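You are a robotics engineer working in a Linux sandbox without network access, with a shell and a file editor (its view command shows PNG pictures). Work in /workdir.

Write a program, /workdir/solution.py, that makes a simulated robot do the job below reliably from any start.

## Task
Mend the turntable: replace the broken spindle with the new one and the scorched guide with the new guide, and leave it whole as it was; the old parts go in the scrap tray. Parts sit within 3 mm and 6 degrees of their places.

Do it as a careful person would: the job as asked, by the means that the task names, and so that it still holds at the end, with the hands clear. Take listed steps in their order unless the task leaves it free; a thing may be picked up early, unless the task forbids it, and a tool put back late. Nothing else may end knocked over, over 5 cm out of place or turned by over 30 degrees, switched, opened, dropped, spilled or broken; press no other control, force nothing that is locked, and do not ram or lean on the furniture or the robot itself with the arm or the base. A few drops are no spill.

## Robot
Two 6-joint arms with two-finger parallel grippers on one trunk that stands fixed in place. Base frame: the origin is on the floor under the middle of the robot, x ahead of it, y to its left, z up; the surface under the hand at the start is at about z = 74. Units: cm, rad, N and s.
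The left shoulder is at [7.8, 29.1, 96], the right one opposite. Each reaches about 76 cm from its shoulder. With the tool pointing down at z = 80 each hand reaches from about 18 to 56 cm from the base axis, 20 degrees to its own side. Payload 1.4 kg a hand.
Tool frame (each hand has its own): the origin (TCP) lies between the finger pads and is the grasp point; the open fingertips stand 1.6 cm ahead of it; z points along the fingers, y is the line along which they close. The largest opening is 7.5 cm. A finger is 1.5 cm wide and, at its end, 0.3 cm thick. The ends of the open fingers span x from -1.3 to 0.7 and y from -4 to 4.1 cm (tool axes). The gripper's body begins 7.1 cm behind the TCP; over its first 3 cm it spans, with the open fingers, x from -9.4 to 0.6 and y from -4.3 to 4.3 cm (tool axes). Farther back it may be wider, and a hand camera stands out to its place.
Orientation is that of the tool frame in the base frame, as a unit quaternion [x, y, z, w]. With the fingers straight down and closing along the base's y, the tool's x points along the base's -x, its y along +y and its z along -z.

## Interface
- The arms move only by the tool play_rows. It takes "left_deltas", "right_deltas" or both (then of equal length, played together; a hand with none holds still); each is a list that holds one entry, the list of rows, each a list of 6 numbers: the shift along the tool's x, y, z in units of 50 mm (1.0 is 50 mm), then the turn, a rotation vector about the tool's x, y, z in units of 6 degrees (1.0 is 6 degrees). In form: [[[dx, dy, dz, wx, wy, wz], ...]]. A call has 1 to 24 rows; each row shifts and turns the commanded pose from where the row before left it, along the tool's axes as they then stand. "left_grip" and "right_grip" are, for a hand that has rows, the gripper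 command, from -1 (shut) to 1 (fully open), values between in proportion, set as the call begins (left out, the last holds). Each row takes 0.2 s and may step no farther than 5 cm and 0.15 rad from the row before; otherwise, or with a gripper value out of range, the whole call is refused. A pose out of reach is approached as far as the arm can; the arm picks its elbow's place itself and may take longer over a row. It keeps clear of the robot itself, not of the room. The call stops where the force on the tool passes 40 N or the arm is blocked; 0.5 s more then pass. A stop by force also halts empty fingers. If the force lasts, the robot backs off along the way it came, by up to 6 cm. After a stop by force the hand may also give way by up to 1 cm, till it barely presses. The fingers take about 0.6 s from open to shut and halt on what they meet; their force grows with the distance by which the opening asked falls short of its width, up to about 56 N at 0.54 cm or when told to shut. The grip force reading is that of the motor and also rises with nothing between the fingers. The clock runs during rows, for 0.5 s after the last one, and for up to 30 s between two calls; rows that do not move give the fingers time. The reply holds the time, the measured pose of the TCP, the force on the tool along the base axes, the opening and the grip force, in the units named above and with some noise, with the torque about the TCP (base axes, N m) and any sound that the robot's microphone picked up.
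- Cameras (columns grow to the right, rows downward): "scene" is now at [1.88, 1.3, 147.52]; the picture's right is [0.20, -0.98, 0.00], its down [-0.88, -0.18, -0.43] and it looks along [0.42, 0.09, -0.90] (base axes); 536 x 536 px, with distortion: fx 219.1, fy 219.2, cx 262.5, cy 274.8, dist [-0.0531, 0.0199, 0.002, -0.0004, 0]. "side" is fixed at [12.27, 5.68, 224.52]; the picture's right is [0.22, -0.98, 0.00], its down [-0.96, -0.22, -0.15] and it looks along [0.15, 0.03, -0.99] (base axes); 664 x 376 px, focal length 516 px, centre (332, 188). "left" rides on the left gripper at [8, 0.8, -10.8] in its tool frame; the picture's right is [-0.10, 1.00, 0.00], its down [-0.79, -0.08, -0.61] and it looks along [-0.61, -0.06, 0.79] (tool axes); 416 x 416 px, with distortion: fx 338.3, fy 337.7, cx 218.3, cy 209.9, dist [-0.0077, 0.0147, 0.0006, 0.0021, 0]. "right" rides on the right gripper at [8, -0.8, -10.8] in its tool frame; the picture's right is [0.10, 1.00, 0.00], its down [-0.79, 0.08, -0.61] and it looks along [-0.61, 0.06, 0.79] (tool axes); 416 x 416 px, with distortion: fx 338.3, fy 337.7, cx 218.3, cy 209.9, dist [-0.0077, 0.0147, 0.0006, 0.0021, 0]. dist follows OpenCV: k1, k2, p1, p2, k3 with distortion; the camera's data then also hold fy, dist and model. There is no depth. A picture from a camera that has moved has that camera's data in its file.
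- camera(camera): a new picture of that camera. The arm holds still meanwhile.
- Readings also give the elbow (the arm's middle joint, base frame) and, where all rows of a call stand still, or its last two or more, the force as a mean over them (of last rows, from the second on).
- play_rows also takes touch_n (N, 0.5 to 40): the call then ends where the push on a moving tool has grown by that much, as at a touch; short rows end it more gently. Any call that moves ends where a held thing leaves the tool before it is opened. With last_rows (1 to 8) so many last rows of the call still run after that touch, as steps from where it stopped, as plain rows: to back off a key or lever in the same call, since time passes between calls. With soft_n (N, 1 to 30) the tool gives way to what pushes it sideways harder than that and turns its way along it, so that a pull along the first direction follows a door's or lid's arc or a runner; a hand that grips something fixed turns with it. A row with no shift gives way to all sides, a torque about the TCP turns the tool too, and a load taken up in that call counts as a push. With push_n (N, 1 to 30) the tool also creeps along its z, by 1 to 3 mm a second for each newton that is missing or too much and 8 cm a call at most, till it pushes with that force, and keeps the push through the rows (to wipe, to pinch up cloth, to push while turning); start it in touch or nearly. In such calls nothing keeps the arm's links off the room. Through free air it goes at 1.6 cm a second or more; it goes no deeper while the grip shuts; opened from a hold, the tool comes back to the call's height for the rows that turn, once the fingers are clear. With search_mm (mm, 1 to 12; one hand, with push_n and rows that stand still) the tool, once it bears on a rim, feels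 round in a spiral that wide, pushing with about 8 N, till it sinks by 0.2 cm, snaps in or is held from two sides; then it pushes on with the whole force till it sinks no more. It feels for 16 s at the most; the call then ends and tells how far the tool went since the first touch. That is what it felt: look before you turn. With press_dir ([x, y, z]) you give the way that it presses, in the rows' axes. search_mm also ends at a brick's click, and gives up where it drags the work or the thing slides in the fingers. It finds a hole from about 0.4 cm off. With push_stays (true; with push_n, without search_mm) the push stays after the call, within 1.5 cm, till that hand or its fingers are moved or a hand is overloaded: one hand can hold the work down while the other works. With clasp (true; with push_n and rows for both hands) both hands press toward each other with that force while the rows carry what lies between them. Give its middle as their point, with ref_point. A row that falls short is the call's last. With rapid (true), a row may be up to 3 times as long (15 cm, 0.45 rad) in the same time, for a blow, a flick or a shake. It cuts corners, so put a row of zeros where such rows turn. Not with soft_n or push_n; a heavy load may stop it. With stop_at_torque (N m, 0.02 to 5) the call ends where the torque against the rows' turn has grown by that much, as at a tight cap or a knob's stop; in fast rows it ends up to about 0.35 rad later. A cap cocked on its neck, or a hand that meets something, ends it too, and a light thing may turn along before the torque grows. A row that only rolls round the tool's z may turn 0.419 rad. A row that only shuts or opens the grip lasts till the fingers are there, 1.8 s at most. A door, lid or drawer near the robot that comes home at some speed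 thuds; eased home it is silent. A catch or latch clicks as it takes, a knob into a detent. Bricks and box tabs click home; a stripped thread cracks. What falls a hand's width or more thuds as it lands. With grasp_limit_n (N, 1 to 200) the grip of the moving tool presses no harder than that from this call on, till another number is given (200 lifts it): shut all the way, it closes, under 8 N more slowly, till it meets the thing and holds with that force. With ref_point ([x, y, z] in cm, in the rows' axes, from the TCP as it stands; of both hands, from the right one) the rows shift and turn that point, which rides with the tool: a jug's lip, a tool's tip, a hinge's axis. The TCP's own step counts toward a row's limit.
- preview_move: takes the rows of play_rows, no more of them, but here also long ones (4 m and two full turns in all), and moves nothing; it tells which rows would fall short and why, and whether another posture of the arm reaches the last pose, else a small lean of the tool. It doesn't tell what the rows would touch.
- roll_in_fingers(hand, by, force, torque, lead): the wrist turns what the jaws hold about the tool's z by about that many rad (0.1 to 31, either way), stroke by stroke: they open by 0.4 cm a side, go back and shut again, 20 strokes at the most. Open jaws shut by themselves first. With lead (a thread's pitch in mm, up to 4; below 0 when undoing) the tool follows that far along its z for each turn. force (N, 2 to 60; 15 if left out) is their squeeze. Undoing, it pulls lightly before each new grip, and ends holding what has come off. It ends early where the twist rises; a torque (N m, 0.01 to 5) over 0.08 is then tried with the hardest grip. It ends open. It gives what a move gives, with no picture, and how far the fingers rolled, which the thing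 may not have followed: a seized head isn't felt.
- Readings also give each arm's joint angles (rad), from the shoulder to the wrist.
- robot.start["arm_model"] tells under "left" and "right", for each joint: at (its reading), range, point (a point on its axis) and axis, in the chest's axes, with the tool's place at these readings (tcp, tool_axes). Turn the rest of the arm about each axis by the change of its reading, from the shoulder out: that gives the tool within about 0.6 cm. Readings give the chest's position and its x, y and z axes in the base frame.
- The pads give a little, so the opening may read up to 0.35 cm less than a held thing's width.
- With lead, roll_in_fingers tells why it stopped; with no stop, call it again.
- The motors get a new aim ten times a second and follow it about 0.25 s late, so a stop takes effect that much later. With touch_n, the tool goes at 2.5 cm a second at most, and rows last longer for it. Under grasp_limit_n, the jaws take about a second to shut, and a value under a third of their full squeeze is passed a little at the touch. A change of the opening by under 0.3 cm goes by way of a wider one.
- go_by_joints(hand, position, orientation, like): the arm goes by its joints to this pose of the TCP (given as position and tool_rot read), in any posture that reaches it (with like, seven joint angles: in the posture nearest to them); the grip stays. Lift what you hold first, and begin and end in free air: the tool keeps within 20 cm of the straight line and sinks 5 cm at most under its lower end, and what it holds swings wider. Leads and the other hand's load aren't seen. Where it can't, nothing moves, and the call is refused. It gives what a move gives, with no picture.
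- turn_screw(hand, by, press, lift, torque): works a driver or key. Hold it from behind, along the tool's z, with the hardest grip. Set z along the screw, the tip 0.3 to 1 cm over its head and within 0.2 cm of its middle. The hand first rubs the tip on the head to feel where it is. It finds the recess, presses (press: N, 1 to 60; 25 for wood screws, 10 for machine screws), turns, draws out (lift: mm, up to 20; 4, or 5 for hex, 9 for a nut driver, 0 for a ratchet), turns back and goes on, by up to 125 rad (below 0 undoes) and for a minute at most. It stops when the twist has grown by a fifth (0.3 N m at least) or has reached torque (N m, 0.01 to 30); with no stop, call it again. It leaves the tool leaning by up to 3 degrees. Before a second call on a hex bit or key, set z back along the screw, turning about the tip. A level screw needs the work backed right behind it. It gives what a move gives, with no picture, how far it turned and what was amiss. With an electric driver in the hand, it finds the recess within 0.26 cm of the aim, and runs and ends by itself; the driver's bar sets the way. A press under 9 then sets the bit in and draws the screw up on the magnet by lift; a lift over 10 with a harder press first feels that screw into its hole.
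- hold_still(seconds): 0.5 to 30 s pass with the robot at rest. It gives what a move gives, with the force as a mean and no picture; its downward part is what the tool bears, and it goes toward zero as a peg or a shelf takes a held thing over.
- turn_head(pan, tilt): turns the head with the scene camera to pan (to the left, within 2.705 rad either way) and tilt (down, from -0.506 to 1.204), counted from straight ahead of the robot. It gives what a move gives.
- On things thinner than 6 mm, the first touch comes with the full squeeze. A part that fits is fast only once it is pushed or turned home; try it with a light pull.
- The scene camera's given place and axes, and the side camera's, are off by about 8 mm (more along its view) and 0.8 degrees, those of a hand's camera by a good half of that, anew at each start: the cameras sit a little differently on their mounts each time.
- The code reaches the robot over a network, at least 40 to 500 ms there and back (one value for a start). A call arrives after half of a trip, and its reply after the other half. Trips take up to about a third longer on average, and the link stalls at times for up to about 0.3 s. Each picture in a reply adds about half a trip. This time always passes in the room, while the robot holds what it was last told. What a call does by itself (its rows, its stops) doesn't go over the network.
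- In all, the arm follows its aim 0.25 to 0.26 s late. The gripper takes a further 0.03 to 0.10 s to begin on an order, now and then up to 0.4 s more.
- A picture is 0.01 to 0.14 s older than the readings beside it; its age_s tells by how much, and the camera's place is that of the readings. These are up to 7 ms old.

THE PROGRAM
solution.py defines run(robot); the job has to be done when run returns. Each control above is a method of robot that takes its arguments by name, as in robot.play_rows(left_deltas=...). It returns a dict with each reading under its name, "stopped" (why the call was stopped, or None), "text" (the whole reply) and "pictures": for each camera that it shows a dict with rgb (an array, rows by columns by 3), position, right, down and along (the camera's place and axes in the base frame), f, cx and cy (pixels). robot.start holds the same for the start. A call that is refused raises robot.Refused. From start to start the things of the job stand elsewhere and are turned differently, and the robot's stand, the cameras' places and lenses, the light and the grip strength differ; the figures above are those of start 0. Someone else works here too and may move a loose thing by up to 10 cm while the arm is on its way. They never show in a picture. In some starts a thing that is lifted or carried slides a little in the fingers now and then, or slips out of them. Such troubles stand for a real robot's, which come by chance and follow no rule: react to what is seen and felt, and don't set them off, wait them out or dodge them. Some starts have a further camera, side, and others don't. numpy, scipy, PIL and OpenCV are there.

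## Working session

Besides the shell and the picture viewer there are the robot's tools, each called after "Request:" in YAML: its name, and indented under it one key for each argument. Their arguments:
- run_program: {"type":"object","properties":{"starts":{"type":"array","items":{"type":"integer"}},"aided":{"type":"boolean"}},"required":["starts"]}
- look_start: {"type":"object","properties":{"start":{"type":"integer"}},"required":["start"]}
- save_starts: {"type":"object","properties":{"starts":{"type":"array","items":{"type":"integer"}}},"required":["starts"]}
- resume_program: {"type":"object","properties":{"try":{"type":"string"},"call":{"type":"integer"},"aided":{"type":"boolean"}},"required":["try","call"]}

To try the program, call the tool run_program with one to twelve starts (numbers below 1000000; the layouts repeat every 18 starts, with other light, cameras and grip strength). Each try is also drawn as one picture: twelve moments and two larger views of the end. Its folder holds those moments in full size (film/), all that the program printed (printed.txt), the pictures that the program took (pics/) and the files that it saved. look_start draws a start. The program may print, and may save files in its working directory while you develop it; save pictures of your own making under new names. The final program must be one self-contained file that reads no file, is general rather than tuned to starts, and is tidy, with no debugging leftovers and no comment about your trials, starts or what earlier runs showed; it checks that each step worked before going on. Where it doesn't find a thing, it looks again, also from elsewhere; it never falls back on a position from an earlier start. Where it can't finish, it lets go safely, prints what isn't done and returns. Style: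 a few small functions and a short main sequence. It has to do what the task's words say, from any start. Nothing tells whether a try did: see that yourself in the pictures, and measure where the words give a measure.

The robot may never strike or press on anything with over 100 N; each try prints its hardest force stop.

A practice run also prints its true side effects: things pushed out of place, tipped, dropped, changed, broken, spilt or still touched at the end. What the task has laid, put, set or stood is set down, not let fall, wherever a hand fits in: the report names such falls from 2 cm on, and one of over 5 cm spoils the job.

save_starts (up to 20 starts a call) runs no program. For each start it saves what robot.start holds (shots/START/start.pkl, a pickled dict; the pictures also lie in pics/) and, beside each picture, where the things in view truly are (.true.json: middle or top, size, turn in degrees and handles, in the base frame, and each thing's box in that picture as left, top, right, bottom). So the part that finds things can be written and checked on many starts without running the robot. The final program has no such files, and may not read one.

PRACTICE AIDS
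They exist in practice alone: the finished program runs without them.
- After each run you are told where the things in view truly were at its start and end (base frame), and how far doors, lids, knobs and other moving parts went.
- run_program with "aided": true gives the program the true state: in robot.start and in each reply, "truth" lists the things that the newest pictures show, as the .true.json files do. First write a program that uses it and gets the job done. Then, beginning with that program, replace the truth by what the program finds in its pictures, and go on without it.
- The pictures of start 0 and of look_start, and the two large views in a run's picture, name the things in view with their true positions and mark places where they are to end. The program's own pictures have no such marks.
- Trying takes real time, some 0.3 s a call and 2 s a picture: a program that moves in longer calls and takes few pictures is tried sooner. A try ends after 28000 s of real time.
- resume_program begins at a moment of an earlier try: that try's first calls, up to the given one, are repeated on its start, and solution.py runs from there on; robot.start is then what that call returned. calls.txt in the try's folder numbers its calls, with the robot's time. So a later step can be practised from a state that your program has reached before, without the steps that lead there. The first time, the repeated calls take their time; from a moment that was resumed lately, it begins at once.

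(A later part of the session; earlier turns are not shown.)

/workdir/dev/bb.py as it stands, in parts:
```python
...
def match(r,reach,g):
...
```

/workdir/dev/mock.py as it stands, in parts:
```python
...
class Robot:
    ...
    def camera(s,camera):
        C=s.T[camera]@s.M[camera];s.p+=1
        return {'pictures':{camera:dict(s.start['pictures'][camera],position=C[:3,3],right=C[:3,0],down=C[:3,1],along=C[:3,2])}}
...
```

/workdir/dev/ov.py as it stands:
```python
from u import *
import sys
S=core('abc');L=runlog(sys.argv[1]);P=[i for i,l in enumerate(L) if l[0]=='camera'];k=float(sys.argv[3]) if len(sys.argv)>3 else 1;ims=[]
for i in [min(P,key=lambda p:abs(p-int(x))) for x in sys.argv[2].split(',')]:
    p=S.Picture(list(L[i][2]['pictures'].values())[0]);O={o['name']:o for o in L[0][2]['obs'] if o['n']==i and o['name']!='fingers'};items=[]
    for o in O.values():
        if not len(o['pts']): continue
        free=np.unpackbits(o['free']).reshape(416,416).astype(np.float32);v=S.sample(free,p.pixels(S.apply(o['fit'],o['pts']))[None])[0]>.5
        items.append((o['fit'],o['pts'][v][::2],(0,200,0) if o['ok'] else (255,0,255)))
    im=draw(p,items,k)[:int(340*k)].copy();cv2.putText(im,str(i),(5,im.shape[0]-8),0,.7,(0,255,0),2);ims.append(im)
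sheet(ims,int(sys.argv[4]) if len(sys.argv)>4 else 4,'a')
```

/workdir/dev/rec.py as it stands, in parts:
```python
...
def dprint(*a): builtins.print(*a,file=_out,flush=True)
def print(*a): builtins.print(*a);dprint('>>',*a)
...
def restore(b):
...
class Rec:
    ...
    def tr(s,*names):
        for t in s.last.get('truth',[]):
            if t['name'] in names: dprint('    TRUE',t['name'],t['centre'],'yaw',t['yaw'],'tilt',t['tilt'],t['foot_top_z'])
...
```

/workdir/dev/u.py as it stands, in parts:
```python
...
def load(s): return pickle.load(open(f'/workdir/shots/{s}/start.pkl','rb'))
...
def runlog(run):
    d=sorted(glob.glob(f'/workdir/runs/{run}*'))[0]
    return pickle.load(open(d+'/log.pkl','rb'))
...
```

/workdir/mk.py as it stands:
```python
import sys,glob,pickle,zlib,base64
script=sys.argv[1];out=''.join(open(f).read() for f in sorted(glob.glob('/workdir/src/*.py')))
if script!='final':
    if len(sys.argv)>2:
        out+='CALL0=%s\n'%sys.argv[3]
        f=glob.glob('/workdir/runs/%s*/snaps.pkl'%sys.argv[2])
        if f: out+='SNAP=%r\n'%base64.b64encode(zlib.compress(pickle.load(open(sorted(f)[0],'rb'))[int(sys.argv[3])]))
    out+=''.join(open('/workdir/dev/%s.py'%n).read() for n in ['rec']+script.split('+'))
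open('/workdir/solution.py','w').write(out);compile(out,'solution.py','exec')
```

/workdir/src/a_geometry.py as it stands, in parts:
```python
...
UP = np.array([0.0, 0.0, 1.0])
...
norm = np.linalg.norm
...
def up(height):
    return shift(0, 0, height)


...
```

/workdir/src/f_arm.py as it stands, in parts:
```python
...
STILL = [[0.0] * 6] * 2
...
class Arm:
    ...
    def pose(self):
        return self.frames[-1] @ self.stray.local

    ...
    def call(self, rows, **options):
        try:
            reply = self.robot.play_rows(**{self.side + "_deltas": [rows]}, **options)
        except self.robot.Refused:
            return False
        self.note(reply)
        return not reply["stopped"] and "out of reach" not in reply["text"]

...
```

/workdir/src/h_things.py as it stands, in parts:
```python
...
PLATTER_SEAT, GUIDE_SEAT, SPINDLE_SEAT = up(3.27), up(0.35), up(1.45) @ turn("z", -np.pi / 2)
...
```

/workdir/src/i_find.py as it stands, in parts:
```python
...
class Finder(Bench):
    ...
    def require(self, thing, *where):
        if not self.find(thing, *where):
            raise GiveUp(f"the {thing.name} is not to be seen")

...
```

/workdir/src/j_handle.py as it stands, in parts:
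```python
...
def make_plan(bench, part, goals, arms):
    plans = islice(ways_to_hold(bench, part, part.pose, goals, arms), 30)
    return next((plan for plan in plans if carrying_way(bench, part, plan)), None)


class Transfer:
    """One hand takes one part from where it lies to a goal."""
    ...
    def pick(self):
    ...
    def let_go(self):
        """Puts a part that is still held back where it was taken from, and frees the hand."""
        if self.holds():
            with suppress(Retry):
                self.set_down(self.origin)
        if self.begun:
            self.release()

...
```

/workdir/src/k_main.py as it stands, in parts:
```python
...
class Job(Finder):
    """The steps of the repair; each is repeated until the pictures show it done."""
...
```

```bash
cd /workdir; awk '/===== put_platter_back/{f=1} f' runs/040_start9/dbg.txt | uniq | grep -v -E " base OK|spindle OK" | head -100 | cut -c1-175
```

```text
===== put_platter_back 213
#214 t382 r to [ 32. -42.  97.] err [ 0.1  -0.03 -0.03] [-0.2 -0.4  1.2] trim 6 Fz -0.4 w 1.89   
   pic 216 l glass platter OK 0.93/106 chi 1 [40.41 45.03 76.11] yaw 20.7 tilt 1.2  TRUE [40.3, 45.8, 75.2] -68.0 0
#217 t388 r to [ 36.1 -10.8  98.3] err [0.   0.19 0.13] [ 0.  -0.  -0.4] trim 8 Fz -1.0 w 1.89   
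#221 t394 l to [28.6 53.1 80.1] err [-0.07  0.12 -0.14] [ 0.4 -0.1 -0.1] trim 4 Fz -0.6 w 2.4   
#222 t396 l to [30.  52.7 77.8] err [-0.08 -0.14  0.11] [-0.2 -0.1  0.2] trim 4 Fz -0.2 w 2.4   
#223 t399 l to [30.8 52.4 76.2] err [-0.03 -0.07  0.14] [-0.2  0.   0.2] trim 5 Fz 1.0 w 2.4   
#225 t403 l to [30.8 52.4 78.9] err [0.04 0.01 0.02] [-0.3 -0.2  0.2] trim 5 Fz -5.8 w 0.4   
#226 t406 l to [30.8 52.4 80.5] err [ 0.07 -0.12  0.04] [-0.   0.1 -0.1] trim 6 Fz -6.6 w 0.4   
#228 t417 l to [36.1  2.5 86.6] err [ 0.19 -0.38  0.58] [-1.2 -0.5  0.3] trim 7 Fz -4.7 w 0.51   
   pic 230 r glass platter OK 0.90/56 chi 12 [42.67 -8.34 84.36] yaw 1.1 tilt 11.4 rel [ 0.64 -0.29  5.32] TRUE [43.5, -7.2, 83.0] -88.0 11
#232 t426 l to [36.2  2.8 83.2] err [ 0.56 -0.65  0.95] [-1.6 -2.1 -0.6] trim 17 Fz -4.8 w 0.57   
#233 t428 l to [36.2  2.8 83.2] err [ 0.5  -0.52  0.78] [-1.5 -1.5 -0.5] trim 34 Fz -5.5 w 0.59   
#234 t430 l to [36.2  2.9 83.1] err [ 0.21 -0.17  0.45] [-0.4 -0.7 -0. ] trim 34 Fz -4.1 w 0.55   
#235 t432 l to [36.2  2.9 83. ] err [ 0.15 -0.14  0.42] [-0.3 -0.5 -0. ] trim 34 Fz -3.7 w 0.55   
#236 t434 l to [36.2  2.9 83. ] err [ 0.12 -0.12  0.3 ] [-0.3 -0.4 -0. ] trim 34 Fz -5.0 w 0.55   
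#237 t435 l to [36.2  2.9 83. ] err [ 0.02 -0.08  0.17] [-0.2 -0.2 -0.1] trim 34 Fz -4.5 w 0.55   
#238 t437 l to [36.2  2.9 83. ] err [ 0.11 -0.08  0.26] [-0.4 -0.2 -0.1] trim 34 Fz -3.7 w 0.55   
#239 t438 l to [36.2  2.9 83. ] err [ 0.06 -0.06  0.11] [-0.1 -0.2 -0. ] trim 34 Fz -5.1 w 0.53   
   pic 241 r glass platter OK 0.63/41 chi 4 [42.4  -8.22 83.3 ] yaw -1.4 tilt 2.9 rel [ 0.36 -0.17  4.27] TRUE [43.4, -7.3, 81.5] -90.0 2
#242 t442 l to [36.2  2.9 83.3] err [-0.05  0.12 -0.02] [-0.1  0.6  0.1] trim 32 Fz -4.5 w 0.51   
#243 t444 l to [36.2  2.9 83.3] err [-0.11  0.1   0.04] [-0.1  0.1  0. ] trim 32 Fz -3.2 w 0.51   
#244 t445 l to [36.2  2.9 83.2] err [-0.08  0.07 -0.09] [0.1 0.1 0. ] trim 32 Fz -3.9 w 0.51   
#245 t446 l to [36.2  2.9 83.2] err [-0.09  0.08 -0.12] [0.1 0.2 0. ] trim 32 Fz -3.8 w 0.51   
#246 t448 l to [36.2  2.9 83.2] err [-0.02  0.03 -0.03] [0. 0. 0.] trim 32 Fz -4.2 w 0.51   
   pic 248 r glass platter OK 0.92/57 chi 4 [42.14 -8.21 82.93] yaw -2.1 tilt 1.1 rel [ 0.09 -0.16  3.9 ] TRUE [43.1, -7.2, 81.5] -91.0 3
#249 t452 l to [36.2  2.9 83.4] err [ 0.19  0.05 -0.03] [-0.3  0.1  0.3] trim 34 Fz -4.1 w 0.53   
#250 t453 l to [36.1  2.9 83.4] err [-0.06  0.02 -0.04] [-0.   0.1 -0.1] trim 34 Fz -4.0 w 0.53   
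#251 t455 l to [35.9  3.  82.6] err [-0.06 -0.06 -0.05] [-0.   0.1 -0. ] trim 34 Fz -1.1 w 0.46 1.0  
#252 t458 l to [35.8  3.  82.5] err [-0.17  0.19 -0.18] [0.5 0.4 0. ] trim 5 Fz -0.9 w 0.44 0  
#254 t463 l to [34.2  4.6 88.2] err [-0.31 -0.04 -0.15] [ 0.4  0.1 -0.7] trim 6 Fz -0.8 w 2.44   
#255 t468 l to [32. 42. 97.] err [ 0.12  0.   -0.22] [-0.1 -0.3  0.1] trim 2 Fz -0.4 w 2.44   
   pic 257 r glass platter OK 0.96/66 chi 4 [41.88 -7.79 82.61] yaw -1.8 tilt 6.4 rel [-0.16  0.28  3.57] TRUE [42.8, -6.9, 81.2] -90.0 6
   pic 259 r new guide NO 0.41/60 chi 3 [42.03 -8.05 79.31] yaw 78.1 tilt 0.7 rel [-0.    0.02  0.28] TRUE [41.9, -11.2, 79.9] -57.0 1
   pic 259 r new guide OK 0.71/97 chi 1 [ 40.86 -12.29  80.18] yaw 61.5 tilt 2.1 rel [-1.08 -4.24  1.15] TRUE [41.9, -11.2, 79.9] -57.0 1
   pic 261 r new guide OK 0.68/92 chi 0 [ 40.83 -12.3   80.2 ] yaw 61.4 tilt 2.1 rel [-1.1  -4.26  1.17] TRUE [41.9, -11.2, 79.9] -57.0 1
   pic 263 r new guide OK 0.68/92 chi 0 [ 40.83 -12.31  80.21] yaw 61.4 tilt 2.1 rel [-1.11 -4.27  1.18] TRUE [41.9, -11.2, 79.9] -57.0 1
   pic 265 r glass platter OK 0.93/65 chi 0 [41.87 -7.81 82.64] yaw -1.8 tilt 6.7 rel [-0.18  0.26  3.61] TRUE [42.8, -6.9, 81.2] -90.0 6
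#266 t479 l to [32.5 36.3 99.3] err [-0.09  0.03  0.11] [-0.2 -0.5  0.1] trim 3 Fz -0.9 w 2.44   
#269 t482 l to [26.6 44.5 99.3] err [-0.05  0.07  0.02] [-0.1  0.   0. ] trim 3 Fz -0.6 w 2.44   
#272 t488 r to [ 32. -42.  97.] err [-0.01 -0.04 -0.28] [-0.2  0.1  0.2] trim 7 Fz -2.6 w 1.89   
#274 t493 l to [34.3  4.7 85.4] err [ 0.03 -0.12  0.28] [-0.2 -0.4  0.2] trim 4 Fz -0.3 w 2.44   
#275 t496 l to [35.3  3.5 83.2] err [ 0.04  0.01 -0.03] [-0.4 -0.3  0.1] trim 9 Fz -0.8 w 2.44   
#276 t498 l to [36.   2.7 81.7] err [0.01 0.02 0.08] [-0.3 -0.   0.2] trim 10 Fz -0.1 w 2.44   
#279 t506 l to [36.   2.7 84.3] err [-0.29  0.23 -0.13] [0.8 0.9 0.5] trim 5 Fz -6.0 w 0.4   
#280 t508 l to [36.   2.7 86. ] err [-0.21 -0.03 -0.04] [ 0.4  0.7 -0.4] trim 15 Fz -5.5 w 0.4   
#282 t518 l to [32.4 54.  80.5] err [ 0.29  0.17 -0.07] [ 0.5 -0.4 -0.6] trim 13 Fz -5.6 w 0.42   
#283 t521 l to [32.8 54.6 77.6] err [0.14 0.18 0.04] [ 0.2 -0.3 -0. ] trim 12 Fz -4.6 w 0.42   
#284 t524 l to [32.4 54.1 76.1] err [0.09 0.12 0.23] [ 0.4 -0.3  0. ] trim 12 Fz -0.7 w 0.4 1.0  
#285 t526 l to [32.5 54.2 76.3] err [-0.03 -0.02  0.  ] [-0.1  0.1  0.1] trim 10 Fz 1.3 w 0.4 0  
#287 t531 l to [31.  54.9 82.4] err [ 0.   -0.11 -0.  ] [-0.1  0.5 -0.6] trim 6 Fz -1.0 w 2.4   
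#288 t534 l to [35.9 42.3 96.8] err [ 0.09 -0.11  0.29] [-0.3 -0.  -0.1] trim 4 Fz 0.8 w 2.4   
   pic 290 l glass platter OK 1.00/108 chi 3 [40.76 45.39 76.15] yaw 9.8 tilt 1.5  TRUE [40.9, 46.0, 75.2] -76.0 0
#291 t538 l to [32. 42. 97.] err [ 0.03 -0.19 -0.1 ] [-0.4  0.4 -0.2] trim 4 Fz -0.6 w 2.4   
#292 t542 r to [ 38.7 -12.6  92.7] err [-0.04  0.06  0.12] [ 0.2 -0.1 -0.4] trim 8 Fz -1.2 w 1.89   
   pic 294 r new guide OK 0.84/119 chi 6 [ 40.81 -12.3   80.12] yaw 61.4 tilt 1.5 rel [-1.09 -4.24  1.09] TRUE [41.9, -11.2, 79.9] -57.0 1
#295 t546 r to [ 31.3 -18.3 103.6] err [-0.08  0.03  0.3 ] [ 0.1 -0.4 -0.1] trim 8 Fz -2.0 w 1.89   
#299 t554 l to [38.3 -5.2 85.8] err [-0.29  0.04 -0.07] [-0.1  0.1 -0.4] trim 10 Fz 0.0 w 1.89   
   pic 301 l new guide OK 0.83/71 chi 7 [ 40.82 -12.29  80.12] yaw 61.5 tilt 1.5 rel [-1.08 -4.23  1.09] TRUE [41.9, -11.2, 79.9] -57.0 1
#302 t557 l to [38.9 -5.1 83.2] err [ 0.07 -0.2   0.27] [-0.3 -0.6 -0.1] trim 9 Fz -0.5 w 1.89   
#303 t559 l to [38.9 -5.1 83.2] err [ 0.03 -0.04  0.17] [-0.  -0.2  0. ] trim 9 Fz -0.5 w 1.89   
   pic 305 l new guide OK 0.76/48 chi 4 [ 40.82 -12.29  80.12] yaw 61.5 tilt 1.5 rel [-1.08 -4.23  1.09] TRUE [41.9, -11.2, 79.9] -57.0 1
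#306 t562 l to [39.2 -5.1 81.4] err [-0.08  0.06  0.27] [ 0.3  0.2 -0.3] trim 8 Fz 0.1 w 1.89   
#307 t564 l to [39.2 -5.1 81.4] err [-0.11  0.1   0.04] [ 0.3  0.2 -0.3] trim 8 Fz -0.3 w 1.89   
#309 t570 l to [39.2 -5.1 84.4] err [ 0.03 -0.03 -0.29] [0.3 0.3 0.1] trim 5 Fz -0.9 w 0.42   
   pic 311 l new guide OK 0.97/37 chi 0 [ 40.85 -12.3   82.81] yaw 61.6 tilt 1.7 rel [-1.04 -4.24  3.78] TRUE [42.1, -11.2, 82.6] -56.0 1
#312 t573 l to [38.3 -1.8 83.9] err [ 0.    0.05 -0.12] [-0.2  0.1  0.2] trim 5 Fz -0.7 w 0.42   
   pic 314 r new guide OK 0.86/121 chi 0 [42.08 -7.97 82.22] yaw 79.0 tilt 0.2 rel [0.08 0.12 3.18] TRUE [43.1, -6.9, 82.1] -39.0 0
#315 t577 l to [38.5 -1.9 81.7] err [ 0.15 -0.03  0.18] [-0.1 -0.2  0.1] trim 5 Fz -0.2 w 0.42   
#316 t579 l to [38.5 -1.9 81.7] err [-0.22  0.36 -0.33] [0.5 0.5 0. ] trim 10 Fz -1.0 w 0.42   
#317 t580 l to [38.5 -1.9 81.7] err [ 0.23 -0.09  0.22] [-0.3 -0.3  0.1] trim 8 Fz 0.2 w 0.42   
#318 t582 l to [38.5 -1.9 81.7] err [ 0.17 -0.04  0.13] [-0.2 -0.2  0.1] trim 7 Fz -0.4 w 0.42   
#319 t584 l to [38.5 -1.9 81.7] err [ 0.14 -0.    0.12] [-0.1 -0.1  0.1] trim 6 Fz -0.6 w 0.42   
#320 t585 l to [38.5 -1.9 81.7] err [ 0.14 -0.    0.12] [-0.1 -0.2  0.1] trim 5 Fz 0.7 w 0.42   
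#321 t586 l to [38.5 -1.9 81.7] err [ 0.14 -0.    0.12] [-0.1 -0.2  0.1] trim 6 Fz -1.1 w 0.42   
#322 t588 l to [38.5 -1.9 81.7] err [-0.06  0.19 -0.13] [0.2 0.2 0.1] trim 6 Fz -1.3 w 0.42   
   pic 324 l new spindle NO 0.53/37 chi 6 [42.11 -8.02 80.52] yaw -91.2 tilt 0.6 rel [0.11 0.07 1.48] TRUE [43.0, -7.2, 79.0] -90.0 0
   pic 324 l new guide OK 1.00/39 chi 0 [42.16 -8.   80.09] yaw 78.5 tilt 0.6 rel [0.17 0.08 1.06] TRUE [43.1, -7.0, 80.0] -40.0 0
#325 t591 l to [38.5 -1.9 81.7] err [ 0.21 -0.02  0.05] [-0.3 -0.3  0.2] trim 6 Fz -0.2 w 0.42   
#326 t592 l to [38.5 -1.9 81.7] err [ 0.12 -0.12  0.06] [-0.2 -0.2 -0. ] trim 5 Fz -0.2 w 0.42   
#327 t594 l to [38.5 -1.9 81.7] err [ 0.07 -0.08  0.08] [-0.1 -0.1 -0. ] trim 5 Fz -0.5 w 0.42   
#328 t595 l to [38.5 -1.9 81.7] err [-0.14  0.1  -0.16] [ 0.1  0.2 -0. ] trim 5 Fz -0.6 w 0.42   
#329 t597 l to [38.5 -1.9 81.7] err [-0.11  0.08 -0.13] [ 0.2  0.2 -0. ] trim 6 Fz -1.6 w 0.42   
#330 t598 l to [38.5 -1.9 81.7] err [-0.11  0.08 -0.13] [ 0.2  0.2 -0. ] trim 7 Fz -0.3 w 0.42   
#331 t600 l to [38.5 -1.9 81.7] err [-0.1   0.09 -0.13] [ 0.2  0.2 -0. ] trim 8 Fz -1.3 w 0.42   
#332 t601 l to [38.5 -1.9 81.7] err [ 0.09 -0.12  0.09] [-0.2 -0.1 -0. ] trim 7 Fz -0.6 w 0.42   
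   pic 334 r new guide OK 0.92/131 chi 0 [42.31 -8.4  80.4 ] yaw 78.2 tilt 1.3 rel [ 0.32 -0.31  1.36] TRUE [43.3, -7.3, 80.3] -40.0 1
#335 t604 l to [38.5 -1.9 81.7] err [ 0.06 -0.07  0.03] [-0.1 -0.1 -0. ] trim 6 Fz -0.2 w 0.42   
#336 t605 l to [38.5 -1.9 81.7] err [-0.01 -0.01 -0.04] [ 0.  0. -0.] trim 6 Fz -0.8 w 0.42   
#337 t608 l to [38.3 -1.7 80.7] err [-0.02  0.04 -0.07] [0.2 0.1 0. ] trim 6 Fz 2.3 w 0.42 1.0  
#339 t613 l to [37.6 -2.  87.1] err [ 0.09 -0.07  0.11] [-0.2 -0.1  0.1] trim 5 Fz -0.9 w 1.91   
#340 t618 l to [32. 42. 97.] err [-0.05 -0.2   0.01] [-0.2  0.2  0. ] trim 5 Fz -0.4 w 1.91   
   pic 342 r new guide OK 0.99/156 chi 0 [41.99 -8.04 79.31] yaw 78.3 tilt 0.6 rel [0.   0.04 0.28] TRUE [43.0, -7.0, 79.2] -40.0 0
#343 t623 r to [ 32. -42.  97.] err [-0.07 -0.01 -0.16] [ 0.1 -0.1  0. ] trim 7 Fz -0.2 w 1.89   
   pic 345 l glass platter OK 0.99/113 chi 5 [40.85 45.28 76.17] yaw 12.8 tilt 0.7  TRUE [40.9, 46.0, 75.2] -76.0 0
#346 t629 r to [ 36.  -10.8  98.3] err [ 0.04 -0.01  0.12] [ 0.1  0.2 -0.5] trim 7 Fz -1.4 w 1.89   
#350 t634 l to [30.4 55.1 80.1] err [ 0.14  0.01 -0.06] [-0.  -0.  -0.1] trim 3 Fz -0.4 w 2.42   
#351 t637 l to [31.7 54.5 77.8] err [-0.05  0.21  0.05] [-0.2 -0.1  0.3] trim 3 Fz -0.3 w 2.42   
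#352 t638 l to [31.7 54.5 77.8] err [ 0.06 -0.01 -0.08] [-0.1 -0.2  0. ] trim 2 Fz -0.1 w 2.42   
#353 t640 l to [32.5 54.1 76.2] err [0.01 0.02 0.12] [ 0.  -0.   0.1] trim 3 Fz 0.1 w 2.42   
```

```bash
cd /workdir; cat > dev/ev.py <<'E'
"""compact story of a run: openings while holding, retries, first/last sight of each part"""
import sys,re,glob
d=sorted(glob.glob('/workdir/runs/%s*'%sys.argv[1]))[0];lo=int(sys.argv[2]) if len(sys.argv)>2 else 0;hi=int(sys.argv[3]) if len(sys.argv)>3 else 1e9
n=0;line='';lastw={};prev=None
def flush():
    global line
    if line: print('  ',line);line=''
for l in open(d+'/dbg.txt'):
    m=re.match(r'#(\d+) t\d+ (\w) to \[(.*?)\] err.* w ([\d.-]+) (.*)',l);p=re.match(r'\s+pic (\d+) (\w) (.*?) (OK|NO)\*? (\S+) chi (\d+) \[(.*?)\] yaw (\S+) tilt (\S+) (rel \[.*?\])? ?(.*)',l)
    if m: n=int(m[1])
    if p: n=int(p[1])
    if not lo<=n<=hi: continue
    if m:
        w=float(m[4])
        if abs(w-lastw.get(m[2],w))>.045 or 'STOP' in l or 'leant' in l or 'thud' in l: line+='#%d%s z%s w%.2f %s '%(n,m[2],m[3].split()[-1],w,m[5].strip()[:40]);lastw[m[2]]=w
        lastw.setdefault(m[2],w)
    elif p:
        if p[3] in ('base','scrap tray','drilled block'): continue
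        key=(p[3],p[4],p[11])
        if lastw.get(p[3])!=key and p[11] and (p[3]!='new spindle' or lastw.get(p[3],'   ')[2]!=p[11]): flush();print(n,p[2],p[3],p[4],p[5],re.sub(' +',' ',p[10] or '['+p[7]+']'),p[8],p[9],p[11])
        if p[11]: lastw[p[3]]=key
    elif l.startswith(('>>','==')): flush();print(l.strip()[:70])
flush()
E
python dev/ev.py 040_start9 40 70; python dev/ev.py 040_start9 353 | head -90
```

```text
40 l new guide OK 0.97/155 [43.75 21.45 74.69] 54.8 0.1 TRUE [44.1, 22.2, 74.7] -64.0 0
===== set_platter_aside 40
44 r glass platter OK 1.00/78 rel [ 0.12 -0.03 3.31] -1.1 0.3 TRUE [43.0, -7.0, 81.1] -90.0 0
   #53l z86.1 w2.38  #57l z84.8 w0.42  #65l z82.1 w2.42  
68 l glass platter OK 1.00/102 [40.26 45.16 76.02] 19.7 1.7 TRUE [40.3, 45.8, 75.2] -68.0 0
===== find_old_guide 68
   #355l z78.9 w0.40  #358l z86.6 w0.53  
360 r new spindle OK 0.75/83 rel [0.1 0.05 1.51] -91.2 0.8 TRUE [43.0, -7.2, 79.0] -90.0 0
360 r glass platter OK 0.89/57 rel [ 0.48 -0.12 5.15] 1.2 12.2 TRUE [43.3, -7.0, 82.9] -88.0 12
   #362l z83.3 w0.64  #363l z83.4 w0.59  
369 r glass platter OK 0.63/41 rel [ 0.24 -0.07 4.1 ] -1.2 1.6 TRUE [43.2, -7.2, 81.4] -90.0 2
   #372l z82.5 w0.53 1.0 #373l z82.6 w0.48 0 #375l z88.3 w2.38  
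378 r glass platter OK 1.00/71 rel [-0.14 -0.01 3.42] -1.4 0.8 TRUE [42.8, -7.1, 81.1] -92.0 0
380 r new guide OK 0.82/116 rel [-0.27 -0.03 0.81] 72.9 0.8 TRUE [42.8, -7.0, 79.2] -46.0 0
   #398l z85.1 w0.40  #402l z77.6 w0.35  #406l z82.7 w2.35  
409 l glass platter OK 1.00/86 [41.5 44.97 76.37] 19.0 0.9 TRUE [41.8, 45.7, 75.2] -68.0 0
413 r new guide NO 0.47/68 rel [-0.29 -0.05 0.86] 73.0 0.9 TRUE [42.8, -6.7, 79.2] -45.0 0
413 r new guide OK 0.87/126 rel [-0.14 0.29 0.38] 74.0 0.5 TRUE [42.8, -6.7, 79.2] -45.0 0
   #418l z85.3 w1.87  #427l z83.9 w0.29  
429 l new guide OK 0.97/39 rel [-0.37 0.53 3.14] 73.9 0.2 TRUE [42.6, -6.5, 82.0] -45.0 0
432 r new guide OK 0.86/107 rel [0.27 0.27 3.46] 79.3 0.2 TRUE [43.3, -6.7, 82.3] -39.0 0
439 l new guide OK 0.95/38 rel [ 0.27 -0.07 1.12] 79.0 0.9 TRUE [43.2, -7.1, 80.1] -40.0 1
444 r new guide OK 0.97/126 rel [ 0.19 -0.17 1.13] 78.8 1.1 TRUE [43.1, -7.2, 80.1] -40.0 0
   #447l z87.1 w1.89  
450 r new guide OK 0.99/156 rel [-0.09 0.04 0.25] 78.8 0.5 TRUE [42.9, -7.0, 79.2] -40.0 0
   #458l z80.2 w2.40  #462l z78.9 w0.42  #466l z86.4 w0.00 STOP stopped in row 11 (left hand): the  
>> glass platter: it is not between the fingers; trying again
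   #469l z94.5 w2.40  
473 l glass platter NO 0.21/12 [44.8 1.82 90.29] 4.4 8.0 TRUE [54.8, 21.6, 75.2] -45.0 0
473 l glass platter OK 0.85/29 rel [-3.61 -1.81 2.09] -0.0 8.8 TRUE [54.8, 21.6, 75.2] -45.0 0
>> glass platter: it is not between the fingers; trying again
490 r glass platter NO 0.02/1 rel [-3.56 -1.82 2.13] 0.2 8.8 TRUE [54.8, 21.6, 75.2] -45.0 0
493 r glass platter OK 0.84/46 rel [-1.87 4.9 1.3 ] 0.0 21.9 TRUE [54.8, 21.6, 75.2] -45.0 0
>> glass platter: it is not between the fingers; trying again
510 l glass platter NO 0.04/2 rel [-1.85 4.99 1.19] 0.1 22.0 TRUE [54.8, 21.6, 75.2] -45.0 0
513 l glass platter OK 0.76/38 rel [ 0.27 -2.96 2.18] -0.0 11.1 TRUE [54.8, 21.6, 75.2] -45.0 0
>> glass platter: it is not between the fingers; trying again
532 r glass platter NO 0.40/25 rel [ 0.19 -2.94 2.15] -0.2 11.0 TRUE [54.8, 21.6, 75.2] -45.0 0
538 r glass platter OK 0.64/42 rel [ 1.89 -4.12 2.11] 0.0 18.1 TRUE [54.8, 21.6, 75.2] -45.0 0
>> glass platter: it is not between the fingers; trying again
555 r glass platter NO 0.50/22 rel [ 1.94 -4.08 2. ] 0.3 18.3 TRUE [54.8, 21.6, 75.2] -45.0 0
555 r glass platter OK 0.71/37 rel [ 1.29 -3.31 2.3 ] 0.4 14.5 TRUE [54.8, 21.6, 75.2] -45.0 0
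>> glass platter: it is not between the fingers; trying again
>> glass platter: it is not between the fingers; trying again
589 r new guide OK 0.93/149 rel [ 0.01 -0.57 0.43] 78.5 0.4 TRUE [42.9, -7.4, 79.2] -40.0 0
>> glass platter: it is not between the fingers; trying again
618 r glass platter NO 0.44/29 rel [ 3.3 -3.46 3.08] 1.1 14.9 TRUE [54.8, 21.6, 75.2] -45.0 0
618 r glass platter OK 0.82/49 rel [ 4.05 -2.81 2.37] 1.7 19.7 TRUE [54.8, 21.6, 75.2] -45.0 0
>> glass platter: it is not between the fingers; trying again
639 r glass platter NO 0.60/33 rel [ 4.04 -2.79 2.37] 1.8 19.7 TRUE [54.8, 21.6, 75.2] -45.0 0
639 r glass platter OK 0.81/47 rel [ 4.21 -2.38 2.25] 2.1 21.5 TRUE [54.8, 21.6, 75.2] -45.0 0
>> glass platter: it is not between the fingers; trying again
>> glass platter: it is not between the fingers; trying again
>> glass platter: it is not between the fingers; trying again
>> glass platter: it is not between the fingers; trying again
>> glass platter: it is not between the fingers; trying again
>> glass platter: it is not between the fingers; trying again
>> glass platter: it is not between the fingers; trying again
>> glass platter: it is not between the fingers; trying again
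>> EXC GiveUp('the glass platter does not get to its place')
```

```bash
cd /workdir/dev; cat > t.py <<'E'
from u import *
L=runlog('040_start9')
for i in [*range(55,62),*range(223,229),*range(353,359),*range(460,467)]:
    n,k,o=L[i];print(i,n,len(k.get('left_deltas',[[]])[0]),k.get('left_grip',''),o['t'],o['left_grip_width'],o['left_gripper_force'],o['left_position'],o['left_contact_force'],o['left_ft_torque'],o['stopped'] or '',o.get('heard') or '')
for d in sorted(glob.glob('/workdir/runs/0[34][0-9]*')):
    try: L=pickle.load(open(d+'/log.pkl','rb'))
    except Exception: continue
    f=[o['left_gripper_force'] for n,k,o in L if o and k.get('left_grip')==-1 and k.get('grasp_limit_n')==200]
    if f: print(d[-11:],max(f),end='; ')
E
python t.py; cat y8.py
```

```text
55 play_rows 8  99.5 2.38 0.1 [36.98, 3.05, 82.29] [0.5, 0.8, -0.5] [-0.03, 0.0, 0.04]  
56 play_rows 2 -1.0 100.7 0.42 58.2 [36.74, 3.56, 81.96] [-0.2, -0.2, -1.1] [0.34, 0.11, 0.0]  
57 play_rows 24  106.2 0.42 57.9 [36.92, 2.97, 84.86] [0.0, -0.1, -4.8] [0.61, 0.42, 0.06]  
58 play_rows 9  108.6 0.42 57.2 [37.07, 2.94, 86.58] [1.1, -0.7, -5.5] [0.62, 0.36, -0.01]  
59 play_rows 24  114.3 0.42 58.1 [33.56, 33.06, 85.01] [-3.4, -3.3, -5.9] [0.61, 0.42, 0.12]  
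60 play_rows 21  119.1 0.42 58.2 [30.52, 53.57, 80.69] [-1.0, 0.5, -5.1] [0.47, 0.53, 0.01]  
61 play_rows 12  122.1 0.42 58.1 [31.0, 54.39, 77.82] [1.4, 2.1, -5.2] [0.4, 0.5, -0.02]  
223 play_rows 8  398.7 2.4 0.0 [30.23, 53.12, 76.41] [-0.7, -0.4, 1.0] [-0.02, 0.04, 0.03]  
224 play_rows 2 -1.0 399.9 0.4 57.7 [29.94, 53.35, 76.19] [-0.3, 0.2, 0.1] [0.21, 0.37, -0.05]  
225 play_rows 13  403.1 0.4 58.5 [30.39, 52.99, 78.99] [0.1, 2.9, -5.8] [0.36, 0.55, -0.03]  
226 play_rows 9  405.6 0.4 58.6 [30.38, 52.86, 80.71] [-1.0, -0.7, -6.6] [0.41, 0.56, -0.02]  
227 play_rows 24  411.4 0.55 58.0 [34.0, 27.99, 85.4] [4.5, 2.5, -4.3] [0.35, 0.47, -0.03]  
228 play_rows 23  416.6 0.51 57.7 [36.94, 2.36, 87.38] [-1.1, 1.2, -4.7] [0.4, 0.27, 0.03]  
353 play_rows 7  640.1 2.42 0.1 [32.13, 54.83, 76.38] [-0.7, 0.5, 0.1] [-0.02, 0.0, 0.02]  
354 play_rows 2 -1.0 641.3 0.4 58.4 [31.85, 55.11, 76.21] [-0.7, -2.2, 0.0] [0.32, 0.24, 0.01]  
355 play_rows 13  644.5 0.4 58.5 [32.19, 54.68, 79.04] [0.7, 1.3, -5.8] [0.42, 0.47, -0.06]  
356 play_rows 9  646.9 0.4 57.7 [32.21, 54.64, 80.75] [-0.6, -0.9, -6.4] [0.49, 0.46, 0.02]  
357 play_rows 24  652.7 0.4 58.0 [35.09, 27.53, 85.65] [4.0, 1.6, -5.7] [0.39, 0.45, -0.08]  
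358 play_rows 22  657.7 0.53 58.1 [36.93, 2.55, 87.36] [0.3, -1.0, -4.2] [0.54, 0.34, 0.04]  
460 play_rows 8  849.3 2.4 0.1 [31.58, 52.91, 76.13] [-1.1, 0.1, 1.1] [0.0, 0.0, -0.02]  
461 play_rows 2 -1.0 850.5 0.4 57.7 [31.41, 53.09, 75.95] [-0.5, -1.1, 2.0] [0.33, 0.23, -0.03]  
462 play_rows 14  854.0 0.42 57.4 [31.82, 52.76, 78.67] [-0.8, 0.5, -6.6] [0.34, 0.55, 0.02]  
463 play_rows 9  856.4 0.4 58.0 [31.98, 52.82, 80.55] [1.2, 0.4, -5.9] [0.37, 0.53, -0.05]  
464 play_rows 24  862.3 0.68 58.1 [35.16, 27.36, 85.39] [-4.1, 3.7, -4.8] [0.37, 0.31, -0.1]  
465 play_rows 21  865.1 0.0 44.4 [38.6, 12.21, 88.62] [2.0, -1.0, -0.4] [-0.08, 0.01, 0.02] stopped in row 11 (left hand): the held thing left the tool; the commanded pose is now the measured one 
466 play_rows 2  866.1 0.0 44.1 [38.59, 12.23, 88.6] [2.6, -1.2, 0.9] [0.0, 0.02, 0.03]  
/030_start4 53.3; /030_start8 55.2; /035_start3 58.5; /035_start4 53.2; /035_start5 56.6; /035_start8 55.1; /036_start3 58.0; /036_start4 53.0; /036_start5 57.3; /036_start8 55.1; /039_start0 56.2; /039_start1 50.4; 039_start10 56.3; 039_start14 57.2; 039_start17 54.6; /039_start2 60.0; /040_start1 50.9; 040_start10 56.0; 040_start17 54.2; /040_start6 57.7; /040_start7 55.4; /040_start9 58.4; def main(r):
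    b=Job(r);restore(b);a=b.right;p=b.new_spindle
    r.camera(camera='right');r.tr('new spindle')
    a.call(STILL*2,push_n=8,search_mm=5,press_dir=(a.pose[:3,:3].T@-UP).tolist())
    r.tr('new spindle');dprint(r.last['text']);dprint(pstr(inv(b.base.pose)@p.pose))
    b.look(a);r.tr('new spindle')
```

```bash
cd /workdir; cat > dev/y8.py <<'E'
def main(r):
    b=Job(r);restore(b);a=b.left;p=b.platter;p.snug=2
    for dz in (0,0.4,-0.25,-0.5,0):
        b.require(p)
        plan=make_plan(b,p,[b.base.pose@PLATTER_SEAT],[a]);g=plan.grasp._replace(tool=up(dz)@plan.grasp.tool,widths=(.2,2))
        t=Transfer(b,p,plan._replace(grasp=g))
        try:
            t.pick();dprint('DZ',dz,'w',a.opening);r.camera(camera='left');r.tr('glass platter')
            r.hold_still(seconds=15);a.call(STILL);dprint('DZ still',a.opening);r.tr('glass platter')
            v=a.pose[:3,:3].T@UP/5
            for amp in (0.5,1,1.5,2,3):
                row=np.r_[v*amp,0,0,0]
                a.call([(-row).tolist(),row.tolist()]*3+STILL);dprint('DZ shake',amp,a.opening);r.tr('glass platter')
                if not .2<a.opening<1.2: break
        except Retry as e: dprint('DZ',e)
        t.let_go()
E
python - <<'E'
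import pickle
print([k for k in sorted(pickle.load(open('/workdir/runs/040_start9/snaps.pkl','rb'))) if 445<k<470])
E
python mk.py y8 040_start9 450
```

```text
[446, 447, 450, 453, 457, 458, 459, 461, 462, 463, 467, 469]
```

Request:
resume_program:
  try: "040_start9"
  call: 450
  aided: true

```text
start 9: the program ran to its end; ended at 1166 s after 129 calls; force stops 0; side effects: none; picture: runs/041_start9/film.png
truly, at the start (base frame, cm): new guide middle [44.1, 22.2, 74.7], turned -64.0 degrees; glass platter middle [43.0, -7.0, 81.1], turned -90.0 degrees; new spindle middle [31.1, -40.5, 75.4], turned -85.0 degrees; scrap top [49.5, -39.0, 74.4], turned -90.0 degrees; drilled block middle [31.5, -32.0, 74.8], turned -90.0 degrees; third new guide wheel middle [36.1, 22.7, 74.7], turned to -0.0 degrees (shut 0.0, open 360.0); scrap tray middle [49.5, -39.0, 75.5], turned -90.0 degrees; second new guide wheel middle [48.6, 28.8, 74.7], turned to -0.0 degrees (shut 0.0, open 360.0)
truly, at the end (base frame, cm): new guide middle [42.9, -7.0, 79.2], turned -40.0 degrees; glass platter middle [44.6, 45.7, 75.2], turned -61.0 degrees; new spindle middle [43.0, -7.2, 79.0], turned -90.0 degrees; broken spindle middle [50.4, -39.1, 75.8], turned -92.0 degrees; scorched guide middle [50.1, -38.8, 75.1], turned -45.0 degrees; scrap top [49.5, -39.0, 74.4], turned -90.0 degrees; third scorched guide wheel middle [42.4, -40.9, 75.1], turned to 3.0 degrees (shut 0.0, open 360.0); drilled block middle [31.5, -32.0, 74.8], turned -90.0 degrees; scrap tray middle [49.5, -39.0, 75.5], turned -90.0 degrees; second scorched guide wheel middle [52.1, -31.1, 75.1], turned to -12.8 degrees (shut 0.0, open 360.0); first scorched guide wheel middle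 [55.8, -44.4, 75.1], turned to -0.1 degrees (shut 0.0, open 360.0); third new guide wheel middle [35.4, -9.8, 79.2], turned to -15.9 degrees (shut 0.0, open 360.0)
truly, parts that move: third new guide wheel turns from 0 (shut) to 360 (open) degrees: -0 at the start, -44.4 to 0.5 on the way, -15.9 at the end; second new guide wheel turns from 0 (shut) to 360 (open) degrees: -0 at the start, -0.3 to 178.7 on the way, 67.9 at the end; first new guide wheel turns from 0 (shut) to 360 (open) degrees: 384.4 at the start, 384.4 to 384.4 on the way, 384.4 at the end; third scorched guide wheel turns from 0 (shut) to 360 (open) degrees: 3 at the start, 3 to 3 on the way, 3 at the end; second scorched guide wheel turns from 0 (shut) to 360 (open) degrees: -12.8 at the start, -12.8 to -12.8 on the way, -12.8 at the end; first scorched guide wheel turns from 0 (shut) to 360 (open) degrees: -0.1 at the start, -0.1 to -0.1 on the way, -0.1 at the end
```

```bash
cd /workdir; grep -E "^DZ|^    TRUE|Error" runs/041*/dbg.txt | sed 's/TRUE glass platter//' | paste - - | cut -c1-140
```

```text
DZ 0 w 0.64	     [42.1, 45.8, 77.8] yaw -67.0 tilt 12 [73.2, 82.5]
DZ still 0.66	     [42.0, 45.9, 77.3] yaw -67.0 tilt 14 [72.0, 82.7]
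DZ shake 0.5 0.66	     [42.1, 46.0, 77.3] yaw -67.0 tilt 14 [72.0, 82.6]
DZ shake 1 0.66	     [42.2, 46.2, 77.3] yaw -67.0 tilt 14 [72.0, 82.6]
DZ shake 1.5 0.66	     [42.2, 46.1, 77.3] yaw -67.0 tilt 14 [72.0, 82.6]
DZ shake 2 0.64	     [42.2, 46.0, 77.2] yaw -67.0 tilt 13 [72.1, 82.3]
DZ shake 3 0.59	     [42.1, 45.6, 76.9] yaw -67.0 tilt 11 [72.4, 81.3]
DZ 0.4 w 0.55	     [42.8, 45.7, 77.0] yaw -66.0 tilt 12 [72.3, 81.8]
DZ still 0.55	     [42.8, 45.7, 77.1] yaw -66.0 tilt 12 [72.3, 81.8]
DZ shake 0.5 0.55	     [42.8, 45.7, 77.1] yaw -66.0 tilt 12 [72.3, 81.8]
DZ shake 1 0.55	     [42.9, 45.8, 77.0] yaw -66.0 tilt 12 [72.3, 81.8]
DZ shake 1.5 0.55	     [43.0, 46.0, 77.0] yaw -66.0 tilt 12 [72.3, 81.8]
DZ shake 2 0.55	     [43.1, 46.0, 76.9] yaw -65.0 tilt 12 [72.4, 81.5]
DZ shake 3 0.53	     [42.9, 45.7, 76.7] yaw -65.0 tilt 10 [72.6, 80.9]
DZ -0.25 w 0.42	     [43.3, 45.5, 79.5] yaw -63.0 tilt 1 [78.0, 81.0]
DZ still 0.42	     [43.4, 45.6, 79.5] yaw -63.0 tilt 1 [78.0, 81.0]
DZ shake 0.5 0.42	     [43.5, 45.7, 79.5] yaw -63.0 tilt 1 [78.0, 80.9]
DZ shake 1 0.55	     [43.5, 46.0, 76.8] yaw -63.0 tilt 10 [72.5, 81.0]
DZ shake 1.5 0.55	     [43.6, 46.1, 76.8] yaw -63.0 tilt 10 [72.6, 81.0]
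DZ shake 2 0.53	     [43.5, 45.9, 76.6] yaw -63.0 tilt 9 [72.7, 80.6]
DZ shake 3 0.51	     [43.4, 45.6, 76.5] yaw -63.0 tilt 8 [72.8, 80.2]
DZ -0.5 w 0.55	     [44.1, 45.5, 79.4] yaw -62.0 tilt 1 [78.0, 80.8]
DZ still 0.55	     [44.2, 45.5, 79.5] yaw -62.0 tilt 1 [78.1, 80.8]
DZ shake 0.5 0.55	     [44.2, 45.5, 79.5] yaw -62.0 tilt 1 [78.1, 80.9]
DZ shake 1 0.55	     [44.3, 45.6, 79.5] yaw -62.0 tilt 1 [78.1, 80.9]
DZ shake 1.5 0.55	     [44.3, 45.6, 79.2] yaw -62.0 tilt 1 [77.8, 80.6]
DZ shake 2 0.55	     [44.2, 45.6, 79.0] yaw -62.0 tilt 1 [77.6, 80.4]
DZ shake 3 0.55	     [44.2, 45.5, 78.8] yaw -62.0 tilt 1 [77.3, 80.3]
DZ 0 w 0.4	     [44.5, 45.9, 79.3] yaw -60.0 tilt 1 [77.8, 80.7]
DZ still 0.42	     [44.5, 46.0, 79.3] yaw -60.0 tilt 1 [77.9, 80.7]
DZ shake 0.5 0.42	     [44.6, 46.0, 79.3] yaw -60.0 tilt 1 [77.9, 80.7]
DZ shake 1 0.42	     [44.7, 46.1, 79.3] yaw -60.0 tilt 0 [78.1, 80.6]
DZ shake 1.5 0.42	     [44.6, 46.0, 79.3] yaw -60.0 tilt 1 [77.9, 80.6]
DZ shake 2 0.42	     [44.6, 45.9, 78.9] yaw -60.0 tilt 1 [77.5, 80.4]
DZ shake 3 0.42	     [44.4, 45.7, 78.3] yaw -60.0 tilt 2 [76.6, 80.0]
```

```bash
cd /workdir; python dev/ev.py 040_start6 328 | grep -v "new spindle" | cut -c1-130 | sed 's/TRUE//; s/glass platter/P/; s/new guide/G/' | head -64
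```

```text
328 r G OK 0.93/153 rel [0.05 0.1 0.32] 79.6 0.4  [43.0, -1.9, 79.2] -40.0 0
===== put_platter_back 328
333 l P OK 1.00/73 [40.56 53.1 75.93] 32.1 1.6  [41.0, 53.3, 75.2] -58.0 0
   #338l z79.9 w2.38  #343l z78.6 w0.40  
348 r P OK 0.99/67 rel [0.36 0.22 7.32] 1.2 1.2  [43.3, -1.8, 85.0] -88.0 1
358 r P OK 1.00/95 rel [ 0.13 -0.15 4.09] -0.9 1.2  [43.1, -2.2, 81.9] -90.0 2
367 r P OK 1.00/93 rel [ 0.21 -0.15 4.17] -0.9 1.4  [43.3, -2.2, 82.0] -90.0 2
   #371l z88.4 w2.38  
374 r P OK 1.00/94 rel [-0.11 0.14 3.27] -0.9 0.8  [42.9, -1.9, 81.1] -90.0 0
   #384l z84.6 w0.57  
388 r P OK 0.99/73 rel [ 0.09 -0.2 7.54] -0.1 0.3  [43.2, -2.2, 85.4] -89.0 1
397 r P OK 1.00/101 rel [ 0.15 -0.09 4.15] -0.7 1.4  [43.2, -2.1, 82.0] -89.0 2
402 r P OK 0.99/99 rel [ 0.34 -0.14 4.34] -0.6 1.9  [43.5, -2.1, 82.1] -89.0 2
   #406l z88.2 w2.43  
409 r P OK 1.00/91 rel [0.04 0.03 3.34] -0.5 0.8  [43.1, -1.9, 81.1] -89.0 0
411 r G OK 0.70/104 rel [-0.16 0.07 0.9 ] 79.7 0.9  [43.0, -1.8, 79.2] -40.0 0
   #428l z84.8 w0.40  #436l z82. w2.40  
439 l P OK 0.99/76 [43.63 47.18 76.04] 0.1 1.4  [44.3, 47.3, 75.2] -87.0 0
443 r G NO 0.56/83 rel [-0.19 0.05 0.96] 79.7 0.9  [42.8, -1.8, 79.2] -40.0 0
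443 r G OK 0.96/143 rel [-0.15 0.24 0.36] 79.7 0.5  [42.8, -1.8, 79.2] -40.0 0
   #448l z85.3 w1.91  #459l z83.7 w0.29  
461 l G OK 1.00/42 rel [-0.23 0.33 3.19] 79.8 0.4  [42.8, -1.7, 82.0] -40.0 0
464 r G OK 0.82/125 rel [ 0.11 -0.02 3.34] 79.8 0.3  [43.1, -2.0, 82.2] -40.0 0
467 l G OK 1.00/41 rel [ 0.33 -0.13 1.19] 79.6 1.1  [43.3, -2.2, 80.1] -40.0 1
477 r G OK 0.89/138 rel [ 0.17 -0.09 1.13] 79.6 0.9  [43.2, -2.1, 79.9] -40.0 1
   #481l z87. w1.89  
484 r G OK 0.93/150 rel [0.05 0.05 0.33] 79.7 0.4  [43.0, -2.0, 79.2] -40.0 0
   #494l z79.8 w2.38  #498l z78.6 w0.40  
503 r P OK 0.99/73 rel [-0.08 0.12 7.3 ] 1.1 1.0  [42.8, -1.9, 85.0] -88.0 1
511 r P OK 1.00/95 rel [ 0.08 -0.13 3.97] -0.5 1.3  [43.1, -2.1, 81.8] -89.0 2
514 r P OK 1.00/95 rel [ 0.12 -0.16 4.09] -0.6 1.5  [43.2, -2.2, 81.9] -89.0 2
   #523l z88.4 w2.38  
526 r P OK 1.00/98 rel [-0.17 0.22 3.3 ] -0.5 0.8  [42.9, -1.8, 81.1] -89.0 0
528 r G OK 0.71/107 rel [-0.08 0.12 0.69] 79.8 0.6  [43.0, -1.9, 79.2] -40.0 0
   #536l z84.7 w0.49  
540 r P OK 0.99/73 rel [ 0.14 -0.14 7.59] -0.1 0.7  [43.3, -2.1, 85.4] -88.0 1
545 r P OK 0.99/100 rel [ 0.32 -0.1 4.22] -0.4 1.8  [43.5, -2.1, 82.0] -89.0 2
   #551l z88.2 w2.37  
554 r P OK 1.00/100 rel [-0.07 -0.1 3.36] -0.6 0.8  [43.0, -2.1, 81.1] -89.0 0
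   #573l z85. w0.40  #581l z82.3 w2.38  
584 l P OK 1.00/78 [43.65 46.16 76.07] 0.1 1.2  [44.4, 46.4, 75.2] -87.0 0
588 r G NO 0.54/76 rel [-0.22 -0.04 1. ] 79.4 0.7  [42.8, -1.9, 79.2] -40.0 0
588 r G OK 0.97/138 rel [-0.16 0.16 0.37] 79.7 0.6  [42.8, -1.9, 79.2] -40.0 0
   #593l z85.3 w1.89  #602l z84. w0.29  
604 l G OK 0.98/44 rel [-0.21 0.2 3.12] 79.7 0.5  [42.8, -1.8, 81.9] -40.0 0
607 r G OK 0.84/107 rel [-0.01 -0.05 3.43] 79.4 0.3  [43.0, -2.0, 82.2] -40.0 0
610 l G OK 0.95/42 rel [ 0.28 -0.16 1.22] 79.6 0.9  [43.3, -2.2, 80.1] -40.0 1
   #618l z87.3 w1.89  
621 r G OK 0.98/159 rel [-0.02 0.07 0.33] 79.7 0.5  [43.0, -2.0, 79.2] -40.0 0
   #629l z79.8 w2.38  #634l z78.6 w0.40  
639 r P OK 1.00/65 rel [0.2 0.51 7.07] 1.7 1.5  [43.2, -1.7, 84.8] -88.0 1
649 r P OK 1.00/93 rel [ 0.13 -0.22 4.01] -0.4 1.5  [43.1, -2.3, 81.8] -90.0 2
658 r P OK 1.00/87 rel [ 0.28 -0.13 4.17] -0.2 1.6  [43.3, -2.1, 81.9] -90.0 2
   #662l z88.3 w2.38  
665 r P OK 1.00/95 rel [-0.17 0.07 3.29] -0.2 0.8  [42.9, -1.9, 81.1] -90.0 0
667 r G OK 0.79/117 rel [-0.2 0.05 0.75] 79.9 0.8  [42.9, -1.9, 79.2] -40.0 0
   #676l z84.6 w0.43  
680 r P OK 0.97/74 rel [ 0.32 -0.35 7.64] 0.2 0.9  [43.5, -2.3, 85.4] -89.0 1
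690 r P OK 1.00/98 rel [ 0.24 -0.15 4.24] -0.3 1.5  [43.4, -2.1, 82.0] -89.0 2
   #698l z88.2 w2.42  
701 r P OK 1.00/92 rel [-0.02 0.02 3.34] -0.2 0.8  [43.1, -1.9, 81.1] -89.0 0
   #722l z84.9 w0.40  #730l z82.2 w2.40  
733 l P OK 1.00/78 [43.78 47.36 76.08] 0.1 1.2  [44.5, 47.7, 75.2] -87.0 0
737 r G OK 0.84/120 rel [-0.19 0.13 0.6 ] 80.3 0.7  [42.8, -1.8, 79.2] -39.0 0
```

```bash
cd /workdir/dev; cat > rel.py <<'E'
from u import *
import sys
name=sys.argv[1];A=[]
for d in sum((sorted(glob.glob('/workdir/runs/%s*'%a)) for a in sys.argv[2:]),[]):
    L=pickle.load(open(d+'/log.pkl','rb'));hub=np.array([t for t in L[0][2]['truth'] if t['name']=='glass platter'][0]['centre']).round()
    get=lambda i,n=name:next((np.array(t['centre'][:2])-hub[:2] for t in L[i][2].get('truth',[]) if t['name']==n),np.full(2,np.nan))
    for i,(n,k,o) in enumerate(L):
        g=k.get('left_grip',0)
        if n=='play_rows' and abs((g+1)*3.75-(2.4 if 'plat' in name else 1.9))<.01 and L[i-1][2]['left_grip_width']<1 and np.linalg.norm(get(i))<1 and any(L[j][0]=='camera' for j in range(i-12,i)) and not any(L[j][1].get('left_grip')==-1 for j in range(i-3,i)):
            u=np.array(o['left_position'][:2])-hub[:2];u/=np.linalg.norm(u);R=np.array([u,[-u[1],u[0]]])
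            row=np.array([R@get(j) for j in range(i-3,i+2)]+[R@(get(i+1,'new guide')-get(i-3,'new guide'))]);A.append(row)
            print(d[-11:],i,'a%4.0f w%.2f'%(np.degrees(np.arctan2(u[1],u[0])),L[i-1][2]['left_grip_width']),' | '.join('%5.2f %5.2f'%tuple(x) for x in row))
A=np.array(A);print(np.nanmean(A,0).ravel().round(2),'\n',np.nanstd(A,0).ravel().round(2))
E
python rel.py 'glass platter' 036 039 040; python ov.py 040_start6 409,411,443 1.5 3
```

```text
Traceback (most recent call last):
  File "/workdir/dev/rel.py", line 9, in <module>
    if n=='play_rows' and abs((g+1)*3.75-(2.4 if 'plat' in name else 1.9))<.01 and L[i-1][2]['left_grip_width']<1 and np.linalg.norm(get(i))<1 and any(L[j][0]=='camera' for j in range(i-12,i)) and not any(L[j][1].get('left_grip')==-1 for j in range(i-3,i)):
                                                                                   ~~~~~~~~~^^^^^^^^^^^^^^^^^^^
KeyError: 'left_grip_width'
```

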